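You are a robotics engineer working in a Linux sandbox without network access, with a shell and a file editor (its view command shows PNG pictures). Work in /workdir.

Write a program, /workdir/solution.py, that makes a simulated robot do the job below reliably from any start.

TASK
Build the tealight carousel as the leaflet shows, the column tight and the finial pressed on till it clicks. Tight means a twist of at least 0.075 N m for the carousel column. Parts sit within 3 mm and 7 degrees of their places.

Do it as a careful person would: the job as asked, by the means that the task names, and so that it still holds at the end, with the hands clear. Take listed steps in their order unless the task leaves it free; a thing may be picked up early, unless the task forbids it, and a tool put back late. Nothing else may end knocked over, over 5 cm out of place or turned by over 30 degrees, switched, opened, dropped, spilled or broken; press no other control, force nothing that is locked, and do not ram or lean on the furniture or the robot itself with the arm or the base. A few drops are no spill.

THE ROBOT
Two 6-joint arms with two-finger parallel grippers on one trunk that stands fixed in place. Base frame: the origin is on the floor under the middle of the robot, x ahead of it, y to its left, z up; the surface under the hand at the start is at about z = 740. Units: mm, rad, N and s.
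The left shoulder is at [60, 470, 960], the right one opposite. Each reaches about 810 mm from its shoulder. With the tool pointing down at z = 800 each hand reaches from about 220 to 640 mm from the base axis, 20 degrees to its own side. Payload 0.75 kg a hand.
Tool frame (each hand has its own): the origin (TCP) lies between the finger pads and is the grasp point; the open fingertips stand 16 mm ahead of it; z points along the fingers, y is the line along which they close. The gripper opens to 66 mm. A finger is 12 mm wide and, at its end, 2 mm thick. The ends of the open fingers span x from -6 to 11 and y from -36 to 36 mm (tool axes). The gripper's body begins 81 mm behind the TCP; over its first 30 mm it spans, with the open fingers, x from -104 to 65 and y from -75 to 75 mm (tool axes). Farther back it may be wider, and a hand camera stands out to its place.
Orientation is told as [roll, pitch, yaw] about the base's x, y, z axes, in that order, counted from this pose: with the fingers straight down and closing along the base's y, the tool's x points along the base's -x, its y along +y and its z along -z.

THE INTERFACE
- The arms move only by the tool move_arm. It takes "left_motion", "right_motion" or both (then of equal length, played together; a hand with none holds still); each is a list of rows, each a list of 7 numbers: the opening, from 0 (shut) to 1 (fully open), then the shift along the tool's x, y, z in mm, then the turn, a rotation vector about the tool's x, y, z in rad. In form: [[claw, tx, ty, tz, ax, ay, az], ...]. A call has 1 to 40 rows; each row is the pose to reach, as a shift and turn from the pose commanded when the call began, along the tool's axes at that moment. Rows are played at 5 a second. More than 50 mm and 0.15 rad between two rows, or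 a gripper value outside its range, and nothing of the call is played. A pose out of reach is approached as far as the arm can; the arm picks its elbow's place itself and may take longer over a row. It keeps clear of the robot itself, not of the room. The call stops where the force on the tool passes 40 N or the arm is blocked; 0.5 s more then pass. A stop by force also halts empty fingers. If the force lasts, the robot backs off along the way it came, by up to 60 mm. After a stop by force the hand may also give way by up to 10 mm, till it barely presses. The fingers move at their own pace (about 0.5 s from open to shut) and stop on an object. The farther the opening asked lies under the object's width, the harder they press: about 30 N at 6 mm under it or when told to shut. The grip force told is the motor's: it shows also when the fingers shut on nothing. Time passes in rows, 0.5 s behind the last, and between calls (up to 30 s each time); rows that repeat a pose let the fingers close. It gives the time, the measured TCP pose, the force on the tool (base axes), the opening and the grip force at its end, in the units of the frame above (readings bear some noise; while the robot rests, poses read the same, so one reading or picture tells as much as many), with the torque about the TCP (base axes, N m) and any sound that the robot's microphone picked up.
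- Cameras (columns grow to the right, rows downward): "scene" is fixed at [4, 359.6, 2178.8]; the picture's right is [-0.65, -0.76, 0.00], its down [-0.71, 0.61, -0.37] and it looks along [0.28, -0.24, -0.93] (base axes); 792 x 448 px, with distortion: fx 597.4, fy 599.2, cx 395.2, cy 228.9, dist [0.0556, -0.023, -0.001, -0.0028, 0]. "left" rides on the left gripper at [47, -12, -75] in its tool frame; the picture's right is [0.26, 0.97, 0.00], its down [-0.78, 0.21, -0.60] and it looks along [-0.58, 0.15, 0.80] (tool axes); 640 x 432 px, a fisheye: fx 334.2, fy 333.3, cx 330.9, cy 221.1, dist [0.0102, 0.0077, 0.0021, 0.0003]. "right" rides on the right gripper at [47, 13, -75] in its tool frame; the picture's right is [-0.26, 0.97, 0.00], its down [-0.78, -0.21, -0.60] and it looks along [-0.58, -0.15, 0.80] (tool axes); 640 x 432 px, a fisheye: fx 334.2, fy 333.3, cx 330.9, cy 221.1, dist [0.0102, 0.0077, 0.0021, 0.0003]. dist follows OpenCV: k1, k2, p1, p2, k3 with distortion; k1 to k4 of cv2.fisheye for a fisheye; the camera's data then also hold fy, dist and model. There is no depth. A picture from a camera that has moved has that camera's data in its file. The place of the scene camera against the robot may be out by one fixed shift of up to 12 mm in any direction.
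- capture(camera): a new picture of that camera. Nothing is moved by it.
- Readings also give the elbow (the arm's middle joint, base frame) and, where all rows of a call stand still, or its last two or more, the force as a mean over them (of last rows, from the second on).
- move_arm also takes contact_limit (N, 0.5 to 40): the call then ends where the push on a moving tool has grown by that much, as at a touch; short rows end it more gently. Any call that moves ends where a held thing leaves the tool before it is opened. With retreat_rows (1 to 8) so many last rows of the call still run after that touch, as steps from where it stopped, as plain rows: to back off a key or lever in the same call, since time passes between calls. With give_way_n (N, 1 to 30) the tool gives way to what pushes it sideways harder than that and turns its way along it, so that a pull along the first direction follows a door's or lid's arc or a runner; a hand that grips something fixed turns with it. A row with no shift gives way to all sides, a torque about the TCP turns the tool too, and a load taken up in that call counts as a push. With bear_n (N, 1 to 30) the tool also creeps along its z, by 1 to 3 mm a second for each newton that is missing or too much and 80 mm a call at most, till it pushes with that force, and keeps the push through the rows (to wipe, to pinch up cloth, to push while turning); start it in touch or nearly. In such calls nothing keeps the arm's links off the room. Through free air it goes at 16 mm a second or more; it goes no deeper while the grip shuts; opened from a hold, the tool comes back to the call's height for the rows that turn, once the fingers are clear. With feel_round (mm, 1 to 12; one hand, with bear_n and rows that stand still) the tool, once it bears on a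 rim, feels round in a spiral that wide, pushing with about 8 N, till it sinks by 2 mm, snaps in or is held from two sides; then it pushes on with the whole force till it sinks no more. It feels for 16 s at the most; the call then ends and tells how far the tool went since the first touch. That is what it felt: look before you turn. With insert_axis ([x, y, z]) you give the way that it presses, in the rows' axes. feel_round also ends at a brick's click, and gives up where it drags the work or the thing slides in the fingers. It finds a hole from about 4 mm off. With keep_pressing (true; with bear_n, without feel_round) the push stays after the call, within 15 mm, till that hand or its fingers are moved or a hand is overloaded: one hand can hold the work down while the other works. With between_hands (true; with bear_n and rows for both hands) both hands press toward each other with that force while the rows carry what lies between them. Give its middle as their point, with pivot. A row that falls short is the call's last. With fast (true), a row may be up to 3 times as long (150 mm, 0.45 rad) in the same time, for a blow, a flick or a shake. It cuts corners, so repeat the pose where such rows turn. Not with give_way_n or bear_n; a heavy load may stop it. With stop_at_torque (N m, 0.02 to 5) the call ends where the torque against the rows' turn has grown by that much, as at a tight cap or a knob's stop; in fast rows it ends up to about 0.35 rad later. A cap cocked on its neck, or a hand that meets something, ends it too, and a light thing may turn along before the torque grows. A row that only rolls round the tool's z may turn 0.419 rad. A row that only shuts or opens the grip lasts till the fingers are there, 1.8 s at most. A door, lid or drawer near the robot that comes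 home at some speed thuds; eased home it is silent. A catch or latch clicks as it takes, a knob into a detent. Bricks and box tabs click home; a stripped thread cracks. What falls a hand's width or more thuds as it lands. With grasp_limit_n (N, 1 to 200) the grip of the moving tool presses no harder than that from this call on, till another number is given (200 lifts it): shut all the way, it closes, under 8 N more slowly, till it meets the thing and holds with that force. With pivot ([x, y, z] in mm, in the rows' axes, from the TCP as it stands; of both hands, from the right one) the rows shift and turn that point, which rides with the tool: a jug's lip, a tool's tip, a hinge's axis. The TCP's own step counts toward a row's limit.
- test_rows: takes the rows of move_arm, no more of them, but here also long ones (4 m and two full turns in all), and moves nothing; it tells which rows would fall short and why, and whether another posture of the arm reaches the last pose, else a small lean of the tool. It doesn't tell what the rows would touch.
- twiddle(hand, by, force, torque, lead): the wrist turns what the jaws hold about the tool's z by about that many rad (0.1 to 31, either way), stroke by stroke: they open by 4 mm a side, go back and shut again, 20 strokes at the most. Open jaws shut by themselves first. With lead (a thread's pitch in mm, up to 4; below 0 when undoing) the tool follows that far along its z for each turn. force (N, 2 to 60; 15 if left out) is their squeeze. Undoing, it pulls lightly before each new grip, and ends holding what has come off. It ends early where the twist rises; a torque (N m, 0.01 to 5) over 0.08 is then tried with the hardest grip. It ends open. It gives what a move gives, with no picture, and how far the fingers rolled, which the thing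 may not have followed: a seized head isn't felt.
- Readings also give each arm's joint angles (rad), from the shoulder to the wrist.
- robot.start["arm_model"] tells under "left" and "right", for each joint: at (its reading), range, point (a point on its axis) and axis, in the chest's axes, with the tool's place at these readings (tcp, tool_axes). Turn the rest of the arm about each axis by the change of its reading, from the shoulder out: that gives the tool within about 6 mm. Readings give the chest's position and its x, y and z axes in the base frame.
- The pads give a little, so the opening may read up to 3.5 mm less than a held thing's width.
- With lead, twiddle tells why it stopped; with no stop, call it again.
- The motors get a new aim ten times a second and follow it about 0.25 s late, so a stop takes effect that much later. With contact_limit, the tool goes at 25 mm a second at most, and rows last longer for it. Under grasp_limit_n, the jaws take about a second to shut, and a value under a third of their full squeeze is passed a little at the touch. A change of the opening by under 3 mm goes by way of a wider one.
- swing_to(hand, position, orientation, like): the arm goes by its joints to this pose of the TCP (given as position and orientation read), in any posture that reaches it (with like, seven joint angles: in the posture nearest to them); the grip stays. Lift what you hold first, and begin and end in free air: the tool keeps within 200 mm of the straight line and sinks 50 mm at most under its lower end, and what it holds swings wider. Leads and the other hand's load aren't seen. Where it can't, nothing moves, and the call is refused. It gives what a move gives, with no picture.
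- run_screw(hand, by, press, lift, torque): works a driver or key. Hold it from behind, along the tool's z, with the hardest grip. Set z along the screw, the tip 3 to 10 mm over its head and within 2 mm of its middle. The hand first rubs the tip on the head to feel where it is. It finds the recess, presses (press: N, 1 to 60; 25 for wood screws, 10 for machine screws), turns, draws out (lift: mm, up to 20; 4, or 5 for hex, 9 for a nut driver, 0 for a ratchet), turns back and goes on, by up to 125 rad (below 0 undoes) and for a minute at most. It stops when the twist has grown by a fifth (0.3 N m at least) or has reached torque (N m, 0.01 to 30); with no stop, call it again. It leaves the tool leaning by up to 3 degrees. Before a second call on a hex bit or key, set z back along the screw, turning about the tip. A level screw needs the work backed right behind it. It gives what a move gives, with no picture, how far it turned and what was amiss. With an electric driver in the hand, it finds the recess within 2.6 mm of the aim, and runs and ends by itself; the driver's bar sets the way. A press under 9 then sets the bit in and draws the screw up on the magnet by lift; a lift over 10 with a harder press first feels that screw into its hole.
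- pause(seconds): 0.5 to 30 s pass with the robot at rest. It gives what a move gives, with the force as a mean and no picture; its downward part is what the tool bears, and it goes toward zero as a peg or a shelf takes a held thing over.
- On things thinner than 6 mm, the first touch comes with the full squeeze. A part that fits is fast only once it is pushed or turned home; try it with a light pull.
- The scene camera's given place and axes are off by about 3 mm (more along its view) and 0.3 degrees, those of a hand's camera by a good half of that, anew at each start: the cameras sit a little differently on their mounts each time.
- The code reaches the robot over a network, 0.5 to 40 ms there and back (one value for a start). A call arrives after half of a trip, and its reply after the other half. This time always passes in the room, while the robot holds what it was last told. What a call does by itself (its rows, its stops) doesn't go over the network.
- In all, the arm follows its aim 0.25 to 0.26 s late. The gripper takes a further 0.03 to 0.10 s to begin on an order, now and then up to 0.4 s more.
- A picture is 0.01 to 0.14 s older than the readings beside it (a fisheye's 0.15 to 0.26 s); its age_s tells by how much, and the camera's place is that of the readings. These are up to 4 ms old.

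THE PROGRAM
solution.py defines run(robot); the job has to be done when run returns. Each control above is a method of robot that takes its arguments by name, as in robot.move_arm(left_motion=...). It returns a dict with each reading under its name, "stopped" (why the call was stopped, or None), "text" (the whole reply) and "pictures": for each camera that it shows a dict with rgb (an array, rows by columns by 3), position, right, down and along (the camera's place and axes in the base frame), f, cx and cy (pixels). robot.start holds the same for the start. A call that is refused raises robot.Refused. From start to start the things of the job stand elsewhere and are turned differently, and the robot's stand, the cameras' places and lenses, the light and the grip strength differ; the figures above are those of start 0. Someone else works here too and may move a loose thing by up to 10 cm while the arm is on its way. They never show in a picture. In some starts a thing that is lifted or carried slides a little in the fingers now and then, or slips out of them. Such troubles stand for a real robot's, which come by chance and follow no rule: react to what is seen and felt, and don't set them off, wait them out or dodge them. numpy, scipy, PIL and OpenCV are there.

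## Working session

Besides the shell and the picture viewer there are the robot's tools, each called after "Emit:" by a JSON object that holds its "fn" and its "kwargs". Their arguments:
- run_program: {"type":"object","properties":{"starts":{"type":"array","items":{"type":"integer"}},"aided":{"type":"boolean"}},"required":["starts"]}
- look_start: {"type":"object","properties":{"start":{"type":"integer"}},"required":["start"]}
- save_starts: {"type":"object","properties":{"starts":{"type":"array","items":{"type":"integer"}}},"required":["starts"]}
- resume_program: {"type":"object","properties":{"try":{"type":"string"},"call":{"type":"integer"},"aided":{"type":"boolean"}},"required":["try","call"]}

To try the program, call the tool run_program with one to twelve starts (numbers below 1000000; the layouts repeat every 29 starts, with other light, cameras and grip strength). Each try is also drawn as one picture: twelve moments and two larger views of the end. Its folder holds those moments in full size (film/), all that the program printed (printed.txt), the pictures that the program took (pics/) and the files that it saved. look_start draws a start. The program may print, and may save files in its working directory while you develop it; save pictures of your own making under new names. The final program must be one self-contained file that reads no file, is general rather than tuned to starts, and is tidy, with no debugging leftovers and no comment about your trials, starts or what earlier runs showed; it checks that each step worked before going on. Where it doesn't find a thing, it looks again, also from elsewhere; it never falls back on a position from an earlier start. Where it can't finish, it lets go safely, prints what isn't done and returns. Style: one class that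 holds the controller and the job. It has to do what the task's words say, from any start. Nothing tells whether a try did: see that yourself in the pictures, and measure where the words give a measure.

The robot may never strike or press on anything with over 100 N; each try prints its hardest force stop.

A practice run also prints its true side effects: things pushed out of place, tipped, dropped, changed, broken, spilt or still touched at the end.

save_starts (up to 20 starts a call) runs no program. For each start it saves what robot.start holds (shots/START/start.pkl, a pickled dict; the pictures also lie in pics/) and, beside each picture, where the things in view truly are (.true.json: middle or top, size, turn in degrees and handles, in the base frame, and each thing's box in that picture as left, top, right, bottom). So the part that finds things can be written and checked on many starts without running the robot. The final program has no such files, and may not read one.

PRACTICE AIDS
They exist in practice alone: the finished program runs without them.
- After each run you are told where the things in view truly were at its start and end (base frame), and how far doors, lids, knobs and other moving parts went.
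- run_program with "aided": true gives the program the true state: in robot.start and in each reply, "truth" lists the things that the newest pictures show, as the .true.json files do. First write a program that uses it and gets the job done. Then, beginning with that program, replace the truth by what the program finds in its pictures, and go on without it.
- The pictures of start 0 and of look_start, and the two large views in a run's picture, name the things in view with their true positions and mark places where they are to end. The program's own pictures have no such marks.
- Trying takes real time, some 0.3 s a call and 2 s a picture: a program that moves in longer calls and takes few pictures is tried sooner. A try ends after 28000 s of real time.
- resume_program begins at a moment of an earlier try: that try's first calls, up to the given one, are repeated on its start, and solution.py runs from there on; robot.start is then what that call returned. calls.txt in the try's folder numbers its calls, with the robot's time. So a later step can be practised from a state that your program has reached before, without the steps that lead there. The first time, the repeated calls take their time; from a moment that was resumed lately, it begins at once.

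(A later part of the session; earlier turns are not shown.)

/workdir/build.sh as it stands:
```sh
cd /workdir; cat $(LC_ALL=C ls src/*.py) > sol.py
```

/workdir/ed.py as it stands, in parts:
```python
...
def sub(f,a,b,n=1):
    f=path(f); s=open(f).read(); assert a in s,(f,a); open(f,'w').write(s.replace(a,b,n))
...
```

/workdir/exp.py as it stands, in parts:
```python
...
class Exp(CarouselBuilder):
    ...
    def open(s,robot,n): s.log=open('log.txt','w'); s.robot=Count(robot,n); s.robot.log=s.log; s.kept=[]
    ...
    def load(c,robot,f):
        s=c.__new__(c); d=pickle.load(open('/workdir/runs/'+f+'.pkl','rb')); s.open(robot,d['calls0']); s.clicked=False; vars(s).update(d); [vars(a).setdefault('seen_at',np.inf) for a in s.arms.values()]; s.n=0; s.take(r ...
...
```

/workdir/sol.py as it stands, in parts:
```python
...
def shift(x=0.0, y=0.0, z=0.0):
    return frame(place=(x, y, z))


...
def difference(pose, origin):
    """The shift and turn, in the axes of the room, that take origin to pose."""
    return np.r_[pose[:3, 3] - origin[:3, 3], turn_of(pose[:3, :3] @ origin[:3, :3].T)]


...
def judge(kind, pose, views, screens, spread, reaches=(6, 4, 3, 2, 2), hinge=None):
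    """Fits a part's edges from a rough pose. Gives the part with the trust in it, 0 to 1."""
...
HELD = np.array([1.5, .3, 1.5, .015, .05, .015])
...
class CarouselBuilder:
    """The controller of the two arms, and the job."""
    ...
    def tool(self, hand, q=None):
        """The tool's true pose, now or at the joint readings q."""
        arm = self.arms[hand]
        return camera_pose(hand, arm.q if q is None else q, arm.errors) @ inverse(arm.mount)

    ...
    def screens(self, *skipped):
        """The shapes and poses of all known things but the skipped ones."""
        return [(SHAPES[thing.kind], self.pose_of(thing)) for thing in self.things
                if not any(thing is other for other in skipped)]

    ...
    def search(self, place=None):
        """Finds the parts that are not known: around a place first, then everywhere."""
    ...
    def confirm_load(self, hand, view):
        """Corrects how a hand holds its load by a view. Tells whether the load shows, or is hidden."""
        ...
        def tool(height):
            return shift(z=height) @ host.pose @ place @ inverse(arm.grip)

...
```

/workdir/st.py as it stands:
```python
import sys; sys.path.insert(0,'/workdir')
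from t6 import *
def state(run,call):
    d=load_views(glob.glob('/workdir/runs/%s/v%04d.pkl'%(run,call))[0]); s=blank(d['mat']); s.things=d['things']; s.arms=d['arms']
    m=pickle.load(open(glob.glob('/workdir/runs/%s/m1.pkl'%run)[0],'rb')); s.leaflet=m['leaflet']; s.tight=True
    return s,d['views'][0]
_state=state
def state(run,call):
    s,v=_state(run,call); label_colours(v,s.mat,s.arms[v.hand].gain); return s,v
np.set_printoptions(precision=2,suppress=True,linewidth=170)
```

View /workdir/v/a.png

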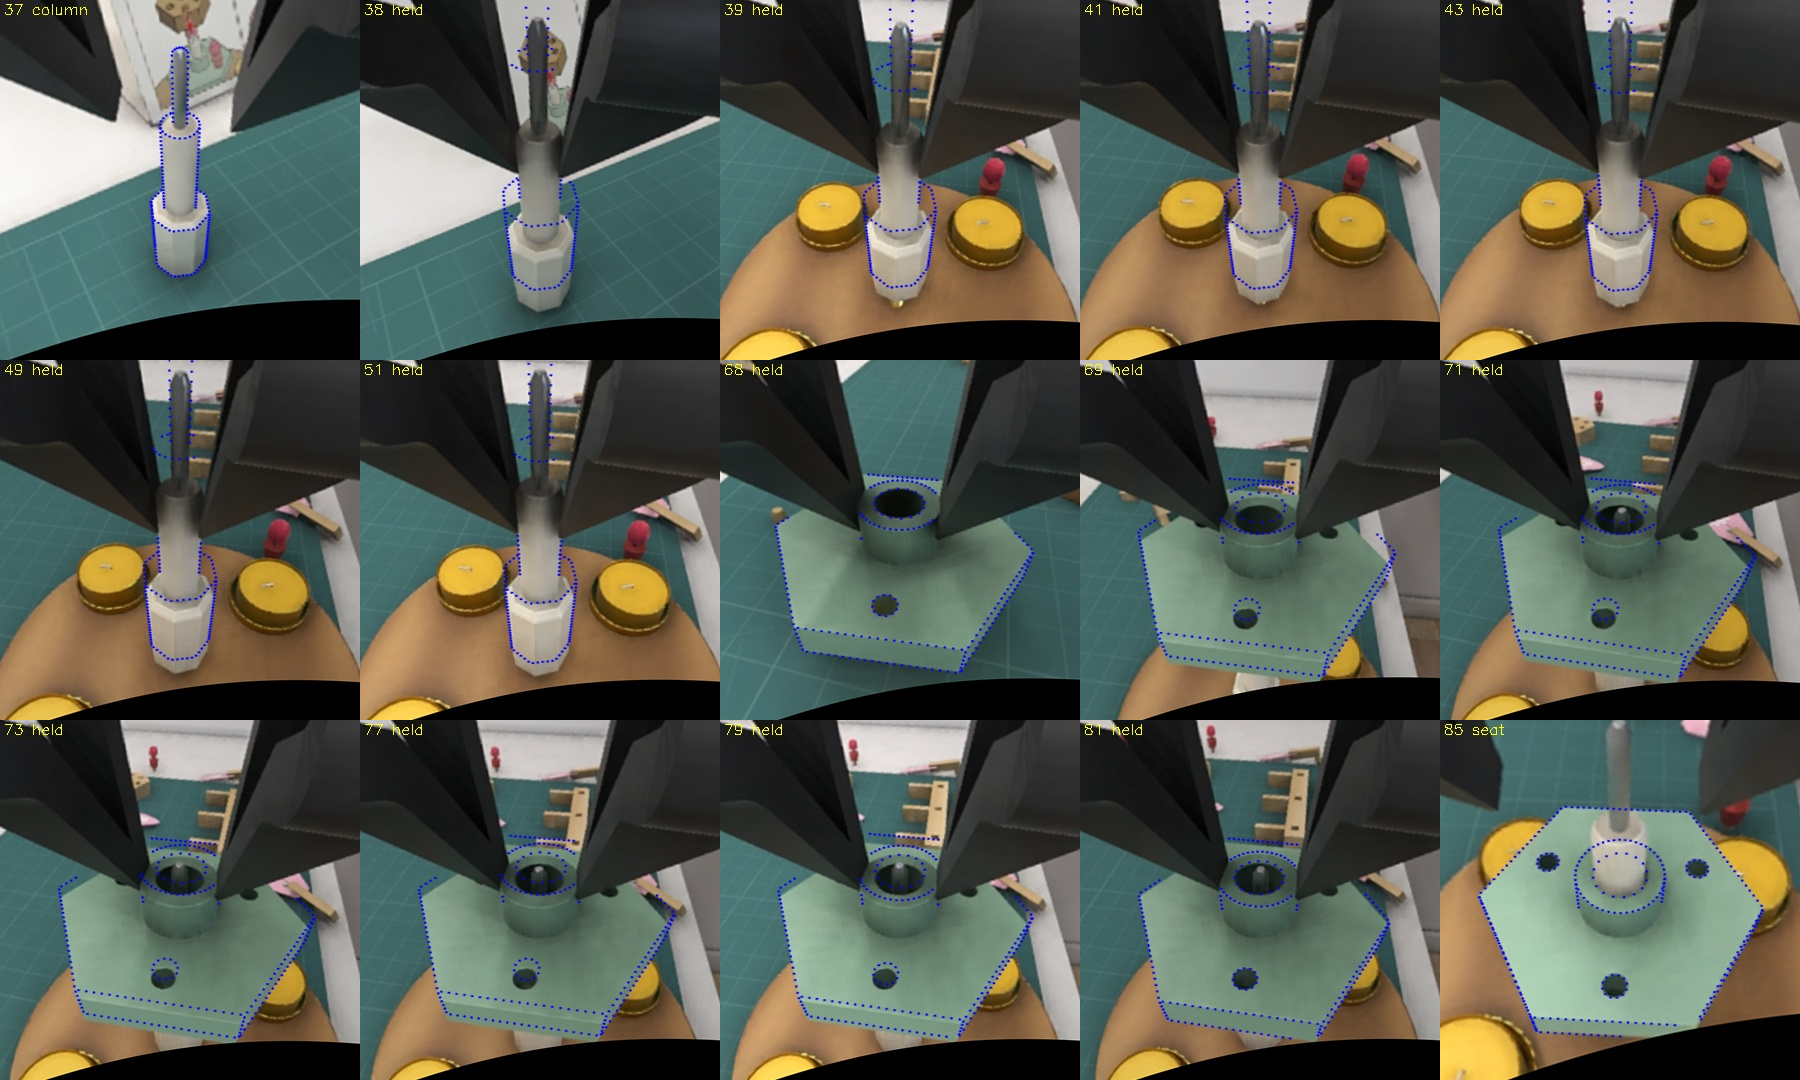

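```bash
cd /workdir; grep -h "SEAT vane" runs/03[35]_*/log.txt | cut -c1-100 | awk '{$1="";print}' ; grep -h "pressed left" runs/03[35]_*/log.txt | awk '{printf "%s ",$4}'; echo; cat t6.py | head -40; cat kin.py | head -40; cat ed.py
```

```text
 SEAT vane [-0.4 0.2 -1.2 -3.2 -4.2 -0.6] t0.80 a0.82 s0.83 n118 [o119]
 SEAT vane [-0.2 -0.2 -1.8 0.1 -4.2 -0.5] t0.79 a0.83 s0.81 n130 [o131]
 SEAT vane [-0.3 0.4 -0.9 -4.1 -2.9 1.2] t0.82 a0.90 s0.79 n122 [o143]
 SEAT vane [-0. 0.1 0.6 -4.6 2.2 -0.8] t0.78 a0.94 s0.69 n121 [o155]
 SEAT vane [ 0. -0.1 0.5 2.8 -0.1 0.1] t0.78 a0.79 s0.80 n173 [o167]
 SEAT vane [ 0.3 0.1 -0.1 0.7 1.1 -0.4] t0.80 a0.88 s0.77 n137 [o182]
 SEAT vane [-0.1 0.3 -1.1 -4.8 -2.3 -0.2] t0.82 a0.88 s0.82 n126 [o125]
 SEAT vane [-0.2 -0.3 -1.1 1.3 -3. -0.1] t0.85 a0.93 s0.82 n134 [o140]
 SEAT vane [-0.5 0.1 -1.1 1.2 -0.7 -0. ] t0.74 a0.73 s0.78 n155 [o152]
 SEAT vane [-0.2 0.8 -0.7 -3.7 -0.1 0.6] t0.81 a0.87 s0.80 n124 [o164]
 SEAT vane [ 0.2 -0.1 0.3 2.4 0.8 0.2] t0.76 a0.75 s0.80 n161 [o175]
 SEAT vane [ 0.2 -0.1 0.6 0.3 2.6 -0.4] t0.77 a0.79 s0.78 n166 [o190]
 SEAT vane [-0.2 -0.1 -2.4 -0.7 -0.5 0.4] t0.65 a0.59 s0.77 n134 [o119]
 SEAT vane [-0.2 0.2 -0.9 -2.2 -4.3 0.6] t0.86 a0.96 s0.82 n124 [o131]
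 SEAT vane [-0.1 -0.1 -1.6 -2.3 -2.5 -0.4] t0.64 a0.56 s0.77 n135 [o142]
 SEAT vane [ 0.1 -0.3 -0.5 3.2 -0.4 -0.5] t0.84 a0.94 s0.80 n139 [o156]
 SEAT vane [-0.5 0.8 -1.4 -2.7 -2.3 -0.3] t0.81 a0.83 s0.83 n126 [o123]
 SEAT vane [-0.4 -0. -0.6 0.1 -5.9 -0.2] t0.72 a0.83 s0.66 n143 [o136]
 SEAT vane [-0.1 0.1 -1.3 -2.7 -3.2 0.2] t0.57 a0.50 s0.68 n144 [o154]
 SEAT vane [-0.5 0.2 -0.5 1.5 -5.6 -0.2] t0.74 a0.90 s0.65 n133 [o166]
 SEAT vane [-0. -0.2 0.3 1.7 1.9 -0.1] t0.86 a0.98 s0.80 n125 [o186]
 SEAT vane [ 0.2 0. -0.1 -2. 0.7 -0.1] t0.81 a0.89 s0.78 n129 [o201]
 SEAT vane [ 0.1 -0. 0.4 2.8 2. 0.1] t0.75 a0.73 s0.82 n166 [o119]
 SEAT vane [-0.3 -0.7 -1.4 3.9 -1.1 0.4] t0.82 a0.86 s0.82 n123 [o131]
 SEAT vane [-0.3 -0.1 -0.5 3. -3.4 0.4] t0.83 a0.92 s0.80 n127 [o146]
 SEAT vane [-0.2 0.1 -0.1 -0.2 -4.3 1.1] t0.82 a0.89 s0.80 n120 [o158]
 SEAT vane [ 0.5 0.3 -0.1 -1.9 0.2 0.1] t0.73 a0.83 s0.68 n161 [o170]
 SEAT vane [ 0.2 0.1 0.5 -0.4 2.6 -0. ] t0.74 a0.88 s0.67 n129 [o185]
 SEAT vane [-0.4 0.1 -1.4 -2.9 -4. -0.3] t0.79 a0.84 s0.80 n113 [o112]
 SEAT vane [-0.3 -0.1 -1.9 1.1 -4.4 -0.2] t0.80 a0.81 s0.84 n131 [o124]
 SEAT vane [-0.3 -0.3 -2. 1.2 -3.4 -0.8] t0.83 a0.90 s0.82 n138 [o136]
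 SEAT vane [ 0.3 0.2 0.4 -2.9 -2.9 -0.6] t0.79 a0.85 s0.77 n167 [o148]
 SEAT vane [ 0.1 -0.2 0.5 1.4 2. 0.1] t0.78 a0.75 s0.86 n124 [o162]
 SEAT vane [ 0. 0.3 0.7 -1.4 2.3 -0.1] t0.78 a0.82 s0.78 n151 [o177]
 SEAT vane [-0.3 0. -1.8 0.8 -3.9 0. ] t0.80 a0.85 s0.81 n126 [o146]
 SEAT vane [-0.4 0.4 -2.2 -1.9 -4.6 1.2] t0.81 a0.91 s0.77 n115 [o161]
 SEAT vane [-0. 0.4 -0.2 -5.6 -2. 0.2] t0.86 a0.95 s0.83 n156 [o173]
 SEAT vane [ 0.4 0.2 -0.4 -3.5 0.6 0.2] t0.82 a0.91 s0.76 n161 [o110]
 SEAT vane [-0.2 -0. 0.2 -0.6 -4.2 0.3] t0.79 a0.84 s0.78 n154 [o122]
 SEAT vane [-0.5 -0.5 -0.6 1.6 -2.7 -0.6] t0.78 a0.78 s0.83 n129 [o134]
 SEAT vane [ 0.2 -0.1 0.5 2.3 1.7 -0. ] t0.79 a0.75 s0.87 n160 [o149]
 SEAT vane [ 0. 0.2 -0.3 -1.6 -2.2 -0. ] t0.82 a0.89 s0.81 n126 [o164]
 SEAT vane [-0.1 0.1 0.9 -0.9 2.7 -0.1] t0.84 a0.93 s0.80 n128 [o177]
 SEAT vane [-0.4 0.1 -1.7 0.9 -4.7 -0.2] t0.78 a0.85 s0.76 n131 [o113]
 SEAT vane [-0.4 0.2 -2.1 -1.8 -5.3 1.2] t0.81 a0.88 s0.79 n118 [o125]
 SEAT vane [-0.5 -0.2 -0.9 2.9 -4.2 0.2] t0.85 a0.96 s0.80 n129 [o137]
 SEAT vane [-0.1 -0.2 -1.1 2.7 -0.6 -0.7] t0.80 a0.83 s0.80 n139 [o151]
 SEAT vane [ 0.2 0.2 0.1 -2.2 0.1 -0.1] t0.79 a0.87 s0.75 n119 [o166]
 SEAT vane [ 0.1 -0.4 1.2 -1.1 1. 0.3] t0.75 a0.71 s0.83 n137 [o181]
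0.4 0.1 0.6 0.6 3.3 0.6 -0.6 -0.3 -0.8 0.0 1.0 0.1 0.3 -0.6 0.4 -0.9 0.9 0.6 0.2 0.5 1.1 3.8 0.2 0.2 -1.1 -0.5 -0.0 -0.3 13.7 1.5 -0.3 -0.5 0.5 -0.5 0.7 0.4 0.7 0.2 0.9 3.8 7.3 29.3 0.3 -0.4 0.2 -0.9 -0.1 0.7 0.3 -0.2 -0.3 0.2 0.4 1.0 0.5 3.3 -0.1 -1.1 6.7 -2.7 -0.8 -0.1 -1.4 0.1 -0.2 -0.1 12.8 -0.9 -0.7 1.9 1.0 0.7 1.1 3.8 0.1 -0.7 0.5 -0.8 0.0 0.1 -0.1 14.0 0.3 -0.6 0.3 -0.4 1.0 1.1 -0.1 0.7 0.9 4.1 0.0 -0.3 -1.4 -0.3 0.2 0.6 0.3 0.1 -0.5 0.2 -0.9 1.0 0.2 0.1 0.3 0.7 3.4 5.3 4.7 4.6 4.6 3.7 1.2 0.1 -0.3 -1.5 0.4 -0.1 -0.3 2.1 0.3 0.1 0.7 -2.5 3.7 0.6 0.0 0.2 -0.3 -0.2 -0.2 0.9 -2.7 1.3 3.3 0.1 0.0 -1.7 0.3 0.1 -0.8 -0.6 -0.4 -0.2 -0.7 -0.0 1.0 -0.0 0.5 0.4 0.5 4.2 0.2 -0.2 -1.4 -0.7 0.2 0.1 0.2 -0.1 -0.6 -0.1 0.2 0.5 
from vw import *
import time,sys,glob
NAMES={'beeswax tealight':'tealight','carousel base':'base','green deck':'deck','wooden tulip':'tulip','vane hub':'hub','card vane':'vane'}
import json
def truth(k): return json.load(open('shots/%d/pics/000_scene.true.json'%(int(k)%29)))['things']
def blank(mat):
    s=CarouselBuilder.__new__(CarouselBuilder); s.mat=mat; s.leaflet=shift(mat[0]+220,mat[1],740)
    s.things=[Record(kind=k,pose=shift(*(s.mat+[x,y]),MAT_Z),hand=None,fitted=False) for k,x,y in RACKS]
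    s.arms={h: Record(errors=np.zeros(len(ARM_SPREAD)),mount=MOUNT[h],q=arm_joints(h,PARKED[h]),claw=1.,width=66,load=None,sightings=0) for h in HANDS}
    return s
def detect(f):
    d=load_views(f); V=[v for v in d['views'] if v.on_grid] if 'arms' in d else [v for v in d['views'] if v.on_grid or getattr(v,'good',False)]; s=blank(d['mat']); g={h:np.ones(3,np.float32) for h in HANDS}
    for v in V: g[v.hand]=label_colours(v,s.mat,g[v.hand]); v.screens=hand_parts(v.hand,v.tool,v.width)[:2]
    t=time.time(); s.find_leaflet(V); s.take_stock(V); return s,V,d,s.missing(),time.time()-t
if __name__=='__main__':
  ims=[]
  for f in [g for k in sys.argv[2:] for g in sorted(glob.glob('runs/%s_start%s/survey.pkl'%(sys.argv[1],k)))[-1:]]:
    k=f.split('start')[1].split('/')[0]
    s,V,d,out,T=detect(f); tr=[(NAMES[t['name']],np.array(t['centre']),t) for t in truth(k) if t['name'] in NAMES]
    pickle.dump((s.mat,s.things,s.leaflet),open('v/stock%d.pkl'%(int(k)%29),'wb'))
    off=np.array([454 if s.mat[0]<479 else 504,np.round(s.mat[1]/50)*50])-s.mat; line=[]; b=s.parts('base'); off=np.array([t for n,t,_ in tr if n=='base'][0][:2])-b[0].pose[:2,3] if k=='18' else off
    for t in s.things[3:]:
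        c=carry(t.pose,[41,0,3] if t.kind=='vane' else SHAPES[t.kind].middle)+[*off,0]; m=[(np.linalg.norm(c-p),i) for i,(n,p,_) in enumerate(tr) if n==t.kind]
        e,i=min(m) if m else (0,None); tilt=np.degrees(np.arccos(min(t.pose[2,2],1))); dt=tilt-tr[i][2]['tilt'] if m else 0 if t.kind=='vane' else tilt
        if e>3 or abs(dt)>5 or t.trust<.6:
            line.append('%s%.0f'%(t.kind[:2],t.trust*100)+'(e%.0f t%.0f/%.0f a%.2f s%.2f)'%(e,tilt,tilt-dt,t.agreement,t.share))
            for v in s.views_of(V,carry(t.pose,SHAPES[t.kind].middle),2): im=overlay(v,SHAPES[t.kind],t.pose,n=190); cv2.putText(im,'%s %s'%(k,line[-1][:9]),(2,12),0,.4,(255,255,0)); ims.append(im)
    print(k,len(V),'L',(s.leaflet[:2,3]-s.mat).round(),'%.0f'%(turn_of(s.leaflet[:3,:3])[2]*57),'%.2f'%np.divide(*colour_scores(V,FIGURES,s.leaflet[None]))[0],[(t.pose[:2,3]-s.mat).round() for t in s.parts('column')],' '.join(line),out,'%.0fs'%T)
  if ims: tile(ims[:60],10,'v/f%s.png'%sys.argv[2])
import numpy as np, pickle, time, cv2
from scipy.spatial.transform import Rotation as Rot
DOWN=np.diag([-1.,1,-1])
SIGN={'left':np.array([-1,1,1,-1,1,-1.]),'right':np.ones(6)}
SHOULDER={'left':np.array([60,470,960.]),'right':np.array([60,-470,960.])}
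LO=np.array([-3.05,-1.81,0.035,-3.05,-1.83,-3.05]); HI=np.array([3.05,1.22,3.10,3.05,2.19,3.05])
def rx(a): c,s=np.cos(a),np.sin(a); return np.array([[1,0,0],[0,c,-s],[0,s,c]])
def ry(a): c,s=np.cos(a),np.sin(a); return np.array([[c,0,s],[0,1,0],[-s,0,c]])
def rz(a): c,s=np.cos(a),np.sin(a); return np.array([[c,-s,0],[s,c,0],[0,0,1]])
def frame(R=np.eye(3),p=(0,0,0)):
    T=np.eye(4); T[:3,:3]=R; T[:3,3]=p; return T
def pose(r,h): return frame(Rot.from_euler('xyz',r[h+'_orientation']).as_matrix()@DOWN,r[h+'_position'])
def mk(p,rpy): return frame(Rot.from_euler('xyz',rpy).as_matrix()@DOWN,p)
def joints(r,h): return np.delete(r[h+'_joint angles'],2)*SIGN[h]
L3=199.7
def chain(h,q):
    R1=rz(q[0]); R2=R1@ry(q[1]); R3=R2@ry(q[2]); R4=R3@rz(q[3]); R5=R4@ry(q[4]); R6=R5@rz(q[5])
    s=SHOULDER[h]; e=s+R2@[60,0,300]; w=e+R3[:,2]*300; t=w+R6[:,2]*L3
    return frame(R6,t),np.array([s,s,e,e,w,w]),np.array([R1[:,2],R2[:,1],R3[:,1],R4[:,2],R5[:,1],R6[:,2]])
def fk(h,q): return chain(h,q)[0]
def jac(h,q):
    T,P,A=chain(h,q); return np.vstack([np.cross(A,T[:3,3]-P).T,A.T])
def ik(h,T,flip=False):
    w=T[:3,3]-T[:3,2]*L3-SHOULDER[h]; r=np.hypot(w[0],w[1]); d=np.linalg.norm(w); a=np.hypot(60,300); b=300.; off=np.arctan2(60,300)
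    c=(d*d-a*a-b*b)/(2*a*b)
    if abs(c)>1: return None
    e=np.arccos(c); q1=np.arctan2(w[1],w[0]); q2=np.arctan2(r,w[2])-np.arctan2(b*np.sin(e),a+b*c)-off; q3=e+off
    M=(rz(q1)@ry(q2+q3)).T@T[:3,:3]; s=-1 if flip else 1
    return np.array([q1,q2,q3,np.arctan2(s*M[1,2],s*M[0,2]),s*np.arccos(np.clip(M[2,2],-1,1)),np.arctan2(s*M[2,1],-s*M[2,0])])
def ok(q): return q is not None and np.all(q>LO+.1) and np.all(q<HI-.1) and q[2]>.45
class Rec:
    def __init__(s,robot): s.r=robot; s.log=[('start',{},robot.start)]; s.start=robot.start; s.Refused=robot.Refused; s.note=None
    def __getattr__(s,n):
        def f(**k):
            r=getattr(s.r,n)(**k); s.log.append((n,dict(k,note=s.note),r)); return r
        return f
    def dump(s):
        out=[]
        for n,k,r in s.log:
            r=dict(r); r['pictures']={c:dict(p,rgb=cv2.imencode('.png',p['rgb'])[1]) for c,p in r.get('pictures',{}).items()}; out.append((n,k,r))
def path(f): return '/workdir/src/'+f+('' if f.endswith('.py') else '.py')
def sub(f,a,b,n=1):
    f=path(f); s=open(f).read(); assert a in s,(f,a); open(f,'w').write(s.replace(a,b,n))
def cut(f,a,b,new):
    """replace from a up to (not including) b; b None = to the end"""
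    f=path(f); s=open(f).read(); i=s.index(a); j=len(s) if b is None else s.index(b,i+1); open(f,'w').write(s[:i]+new+s[j:])
```

```bash
cd /workdir; ls runs/035_start36 | grep -v "^o[0-9]\|^v[0-9]\|^m[0-9]"; ls runs/035_start36/film runs/035_start36/pics | head -30; cat runs/035_start36/printed.txt | head
```

```text
__pycache__
calls.txt
film
film.png
log.txt
pics
play.txt
printed.txt
sol.py
solution.py
survey.pkl
runs/035_start36/film:
00_0s.png
01_44s.png
02_100s.png
03_145s.png
04_207s.png
05_289s.png
06_400s.png
07_550s.png
08_750s.png
09_877s.png
10_1025s.png
11_1163s.png

runs/035_start36/pics:
000_left.json
000_left.png
000_right.json
000_right.png
000_scene.json
000_scene.png
005_left.json
005_left.png
009_left.json
009_left.png
011_left.json
011_left.png
014_left.json
014_left.png
016_left.json
The carousel is built.
end 768 1163s cpu 111 {'base': 1, 'tealight': 4, 'column': 1, 'deck': 1, 'tulip': 3, 'hub': 1, 'vane': 6, 'finial': 1}
```

```bash
cd /workdir; cp -r src src_035; python - <<'E'
from ed import sub,cut
# slide search
sub('cf_find','''        for reach in (1, 2.5) if seen.trust < .65 else ():''','''        for slide in SLIDES if seen.agreement < .8 else ():
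            lower = judge(kind, shift(z=-slide) @ pose, [view], screens, HELD, (4, 3, 2, 2), hinge)
            seen = lower if lower.trust > seen.trust + .03 and lower.agreement > seen.agreement + .06 else seen
        for reach in (1, 2.5) if seen.trust < .65 else ():''')
sub('b3x_colour','''# The trust that a fit''','''# How far a held part may have slid down in the fingers.
SLIDES = np.arange(2.5, 23, 2.5)
# The trust that a fit''')
E
sh build.sh; cat > t14.py <<'E'
import sys,re
from st import *
import importlib.util
sp=importlib.util.spec_from_file_location('old','/workdir/runs/035_start37/sol.py'); old=importlib.util.module_from_spec(sp); sp.loader.exec_module(old)
import copy
D=np.array([1,1,1,57.3,57.3,57.3])
for run in sys.argv[1:]:
  for d in sorted(glob.glob('runs/'+run)):
    name=d.split('/')[1]; T=0;n=0
    for l in open(d+'/log.txt'):
        m=re.match(r'(\d+)/\d+s   grip',l)
        if not m: continue
        s,v=state(name,int(m[1])); a=s.arms[v.hand]
        if not hasattr(a,'seen_at'): a.seen_at=np.inf
        g,sa=a.grip,a.seen_at
        o=old.CarouselBuilder.__new__(old.CarouselBuilder); vars(o).update(vars(s)); r0=o.confirm_load(v.hand,v); g0=a.grip; a.grip,a.seen_at=g,sa
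        t=time.time(); r1=s.confirm_load(v.hand,v); T+=time.time()-t; n+=1
        dd=difference(v.tool@a.grip,v.tool@g0)*D
        if r0!=r1 or np.abs(dd).max()>1:
            j=[judge(a.load.kind,v.tool@x,[v],s.screens(a.load),HELD/100,(2,)) for x in (g0,a.grip)]
            print(name,m[1],a.load.kind,r0,r1,dd,' '.join('t%.2f a%.2f'%(x.trust,x.agreement) for x in j),re.search(r'\[o\d+\]',l)[0])
    print(name,n,'%.2fs each'%(T/max(n,1)))
E
python t14.py '035_*' '033_*'
```

```text
035_start32 56 0.17s each
035_start36 55 0.18s each
035_start37 200 column True True [  0.3   -0.46 -19.8   -0.16  -0.13   0.07] t0.46 a0.37 t0.77 a0.74 [o38]
035_start37 208 column True True [ -0.91  -1.47 -17.36  -1.52   0.63  -0.02] t0.28 a0.22 t0.65 a0.73 [o41]
035_start37 214 column True True [  0.07  -0.67 -15.61  -0.64  -0.07  -0.01] t0.44 a0.44 t0.66 a0.74 [o43]
035_start37 220 column True True [  0.15  -0.56 -15.9   -0.38  -0.02   0.01] t0.44 a0.44 t0.68 a0.76 [o45]
035_start37 226 column True True [  0.18  -0.37 -14.78  -0.39  -0.02   0.07] t0.46 a0.47 t0.70 a0.76 [o47]
035_start37 232 column True True [  0.07  -0.04 -12.43  -0.36  -0.05   0.1 ] t0.45 a0.46 t0.64 a0.71 [o49]
035_start37 238 column True True [ -0.01   0.39 -10.45  -0.15  -0.02   0.19] t0.47 a0.50 t0.65 a0.73 [o51]
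035_start37 424 deck True True [ 0.83  0.   -5.06  0.45 -0.8  -0.01] t0.43 a0.25 t0.81 a0.73 [o71]
035_start37 438 deck True True [ 0.76  0.   -4.76  0.3  -0.62 -0.02] t0.43 a0.24 t0.81 a0.73 [o73]
035_start37 454 deck True True [ 0.69 -0.17 -4.67 -0.48 -0.51  0.02] t0.46 a0.28 t0.82 a0.74 [o75]
035_start37 471 deck True True [ 0.67 -0.11 -4.8  -0.21 -0.47 -0.03] t0.46 a0.27 t0.81 a0.73 [o77]
035_start37 488 deck True True [ 0.71  0.01 -4.81 -0.03 -0.76  0.03] t0.46 a0.27 t0.80 a0.71 [o79]
035_start37 505 deck True True [ 0.35  0.33 -2.27  3.19 -0.21  0.33] t0.59 a0.41 t0.80 a0.70 [o81]
035_start37 72 0.18s each
035_start40 53 0.12s each
035_start50 55 0.17s each
035_start62 57 0.14s each
033_start30 57 0.19s each
033_start31 167 tealight True True [-1.32  2.12  3.02  2.37  0.35  0.1 ] t0.61 a0.67 t0.71 a0.92 [o26]
033_start31 59 0.19s each
033_start33 50 0.14s each
033_start34 59 0.15s each
```

```bash
cd /workdir; cat > t15.py <<'E'
from st import *
D=np.array([1,1,1,57.3,57.3,57.3])
s,v=state(sys.argv[1],int(sys.argv[2])); a=s.arms[v.hand]; pose=v.tool@a.grip; hinge=v.tool@shift(*TIP)@shift(z=-4)
print(v.on_grid, v.tool[:3,:3])
for d in np.arange(0,32,2.5):
    r=judge(a.load.kind,shift(z=-d)@pose,[v],s.screens(a.load),HELD,(4,3,2,2),hinge); print(d,difference(r.pose,pose)*D,'t%.2f a%.2f s%.2f n%d'%(r.trust,r.agreement,r.share,r.count))
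print(s.confirm_load(v.hand,v),difference(v.tool@a.grip,pose)*D)
E
python t15.py 035_start37 202; python t15.py 035_start37 415
```

```text
True [[ 0.01  1.    0.01]
 [ 0.92 -0.   -0.4 ]
 [-0.4   0.01 -0.92]]
0.0 [ 0.85 -2.82  0.13 -2.25 -0.75 -0.04] t0.34 a0.38 s0.31 n194
2.5 [ 0.88 -2.83 -3.21 -2.24 -0.73  0.02] t0.40 a0.43 s0.39 n194
5.0 [ 0.94 -3.03 -5.47 -2.32 -0.76  0.02] t0.43 a0.48 s0.40 n194
7.5 [ 0.76 -2.03 -8.31 -1.38 -0.58  0.09] t0.43 a0.47 s0.41 n194
10.0 [  0.77  -1.14 -11.02  -0.5   -0.53   0.1 ] t0.47 a0.49 s0.47 n194
12.5 [  1.    -2.65 -13.33  -1.62  -0.68   0.08] t0.52 a0.57 s0.50 n194
15.0 [  1.07  -3.09 -15.26  -1.99  -0.72   0.1 ] t0.54 a0.59 s0.52 n194
17.5 [  0.89  -0.74 -17.19  -0.42  -0.59   0.04] t0.50 a0.52 s0.50 n194
20.0 [  1.26  -4.52 -19.88  -3.17  -0.86   0.06] t0.58 a0.68 s0.52 n194
22.5 [  1.3   -4.58 -22.2   -3.02  -0.83   0.01] t0.58 a0.63 s0.57 n194
25.0 [  1.32  -4.53 -24.36  -2.85  -0.82   0.06] t0.55 a0.57 s0.55 n194
27.5 [  1.39  -4.93 -27.56  -3.15  -0.85   0.04] t0.49 a0.49 s0.50 n194
30.0 [  1.41  -4.73 -30.46  -2.82  -0.82   0.07] t0.47 a0.48 s0.48 n194
False [ 0.  0.  0. -0. -0.  0.]
True [[ 0.01  1.   -0.01]
 [ 0.91 -0.01 -0.41]
 [-0.41 -0.01 -0.91]]
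0.0 [-0.84  0.4  -0.75 -0.28  1.   -0.26] t0.43 a0.25 s0.78 n300
2.5 [-0.65  0.65 -2.14  1.79  0.84 -0.18] t0.45 a0.25 s0.84 n299
5.0 [-0.14  0.51 -6.25  1.22  0.37 -0.34] t0.81 a0.71 s0.95 n293
7.5 [-0.14  0.5  -6.27  1.21  0.38 -0.35] t0.81 a0.71 s0.95 n293
10.0 [ 0.43  0.39 -9.89 -0.06 -0.45 -0.47] t0.47 a0.25 s0.92 n285
12.5 [ -0.12   1.36 -11.27  -0.99   0.09   0.1 ] t0.43 a0.22 s0.88 n279
15.0 [  0.2    1.66 -14.17  -0.31  -0.23  -0.21] t0.49 a0.28 s0.87 n272
17.5 [  0.35   2.02 -15.59   1.6   -0.4   -0.12] t0.44 a0.23 s0.86 n272
20.0 [ -0.51  -0.12 -19.76   1.06   0.48  -0.28] t0.41 a0.20 s0.86 n272
22.5 [ -0.5   -0.57 -22.39   1.82   0.46  -0.24] t0.37 a0.16 s0.85 n268
25.0 [  0.21  -0.76 -25.04   0.11  -0.23  -0.27] t0.32 a0.12 s0.88 n263
27.5 [  0.57  -0.97 -28.03   0.24  -0.57  -0.21] t0.32 a0.12 s0.88 n259
30.0 [  1.15  -0.58 -30.32   0.89  -1.09  -0.15] t0.32 a0.13 s0.84 n255
True [-0.14  0.51 -6.25  1.22  0.37 -0.34]
```

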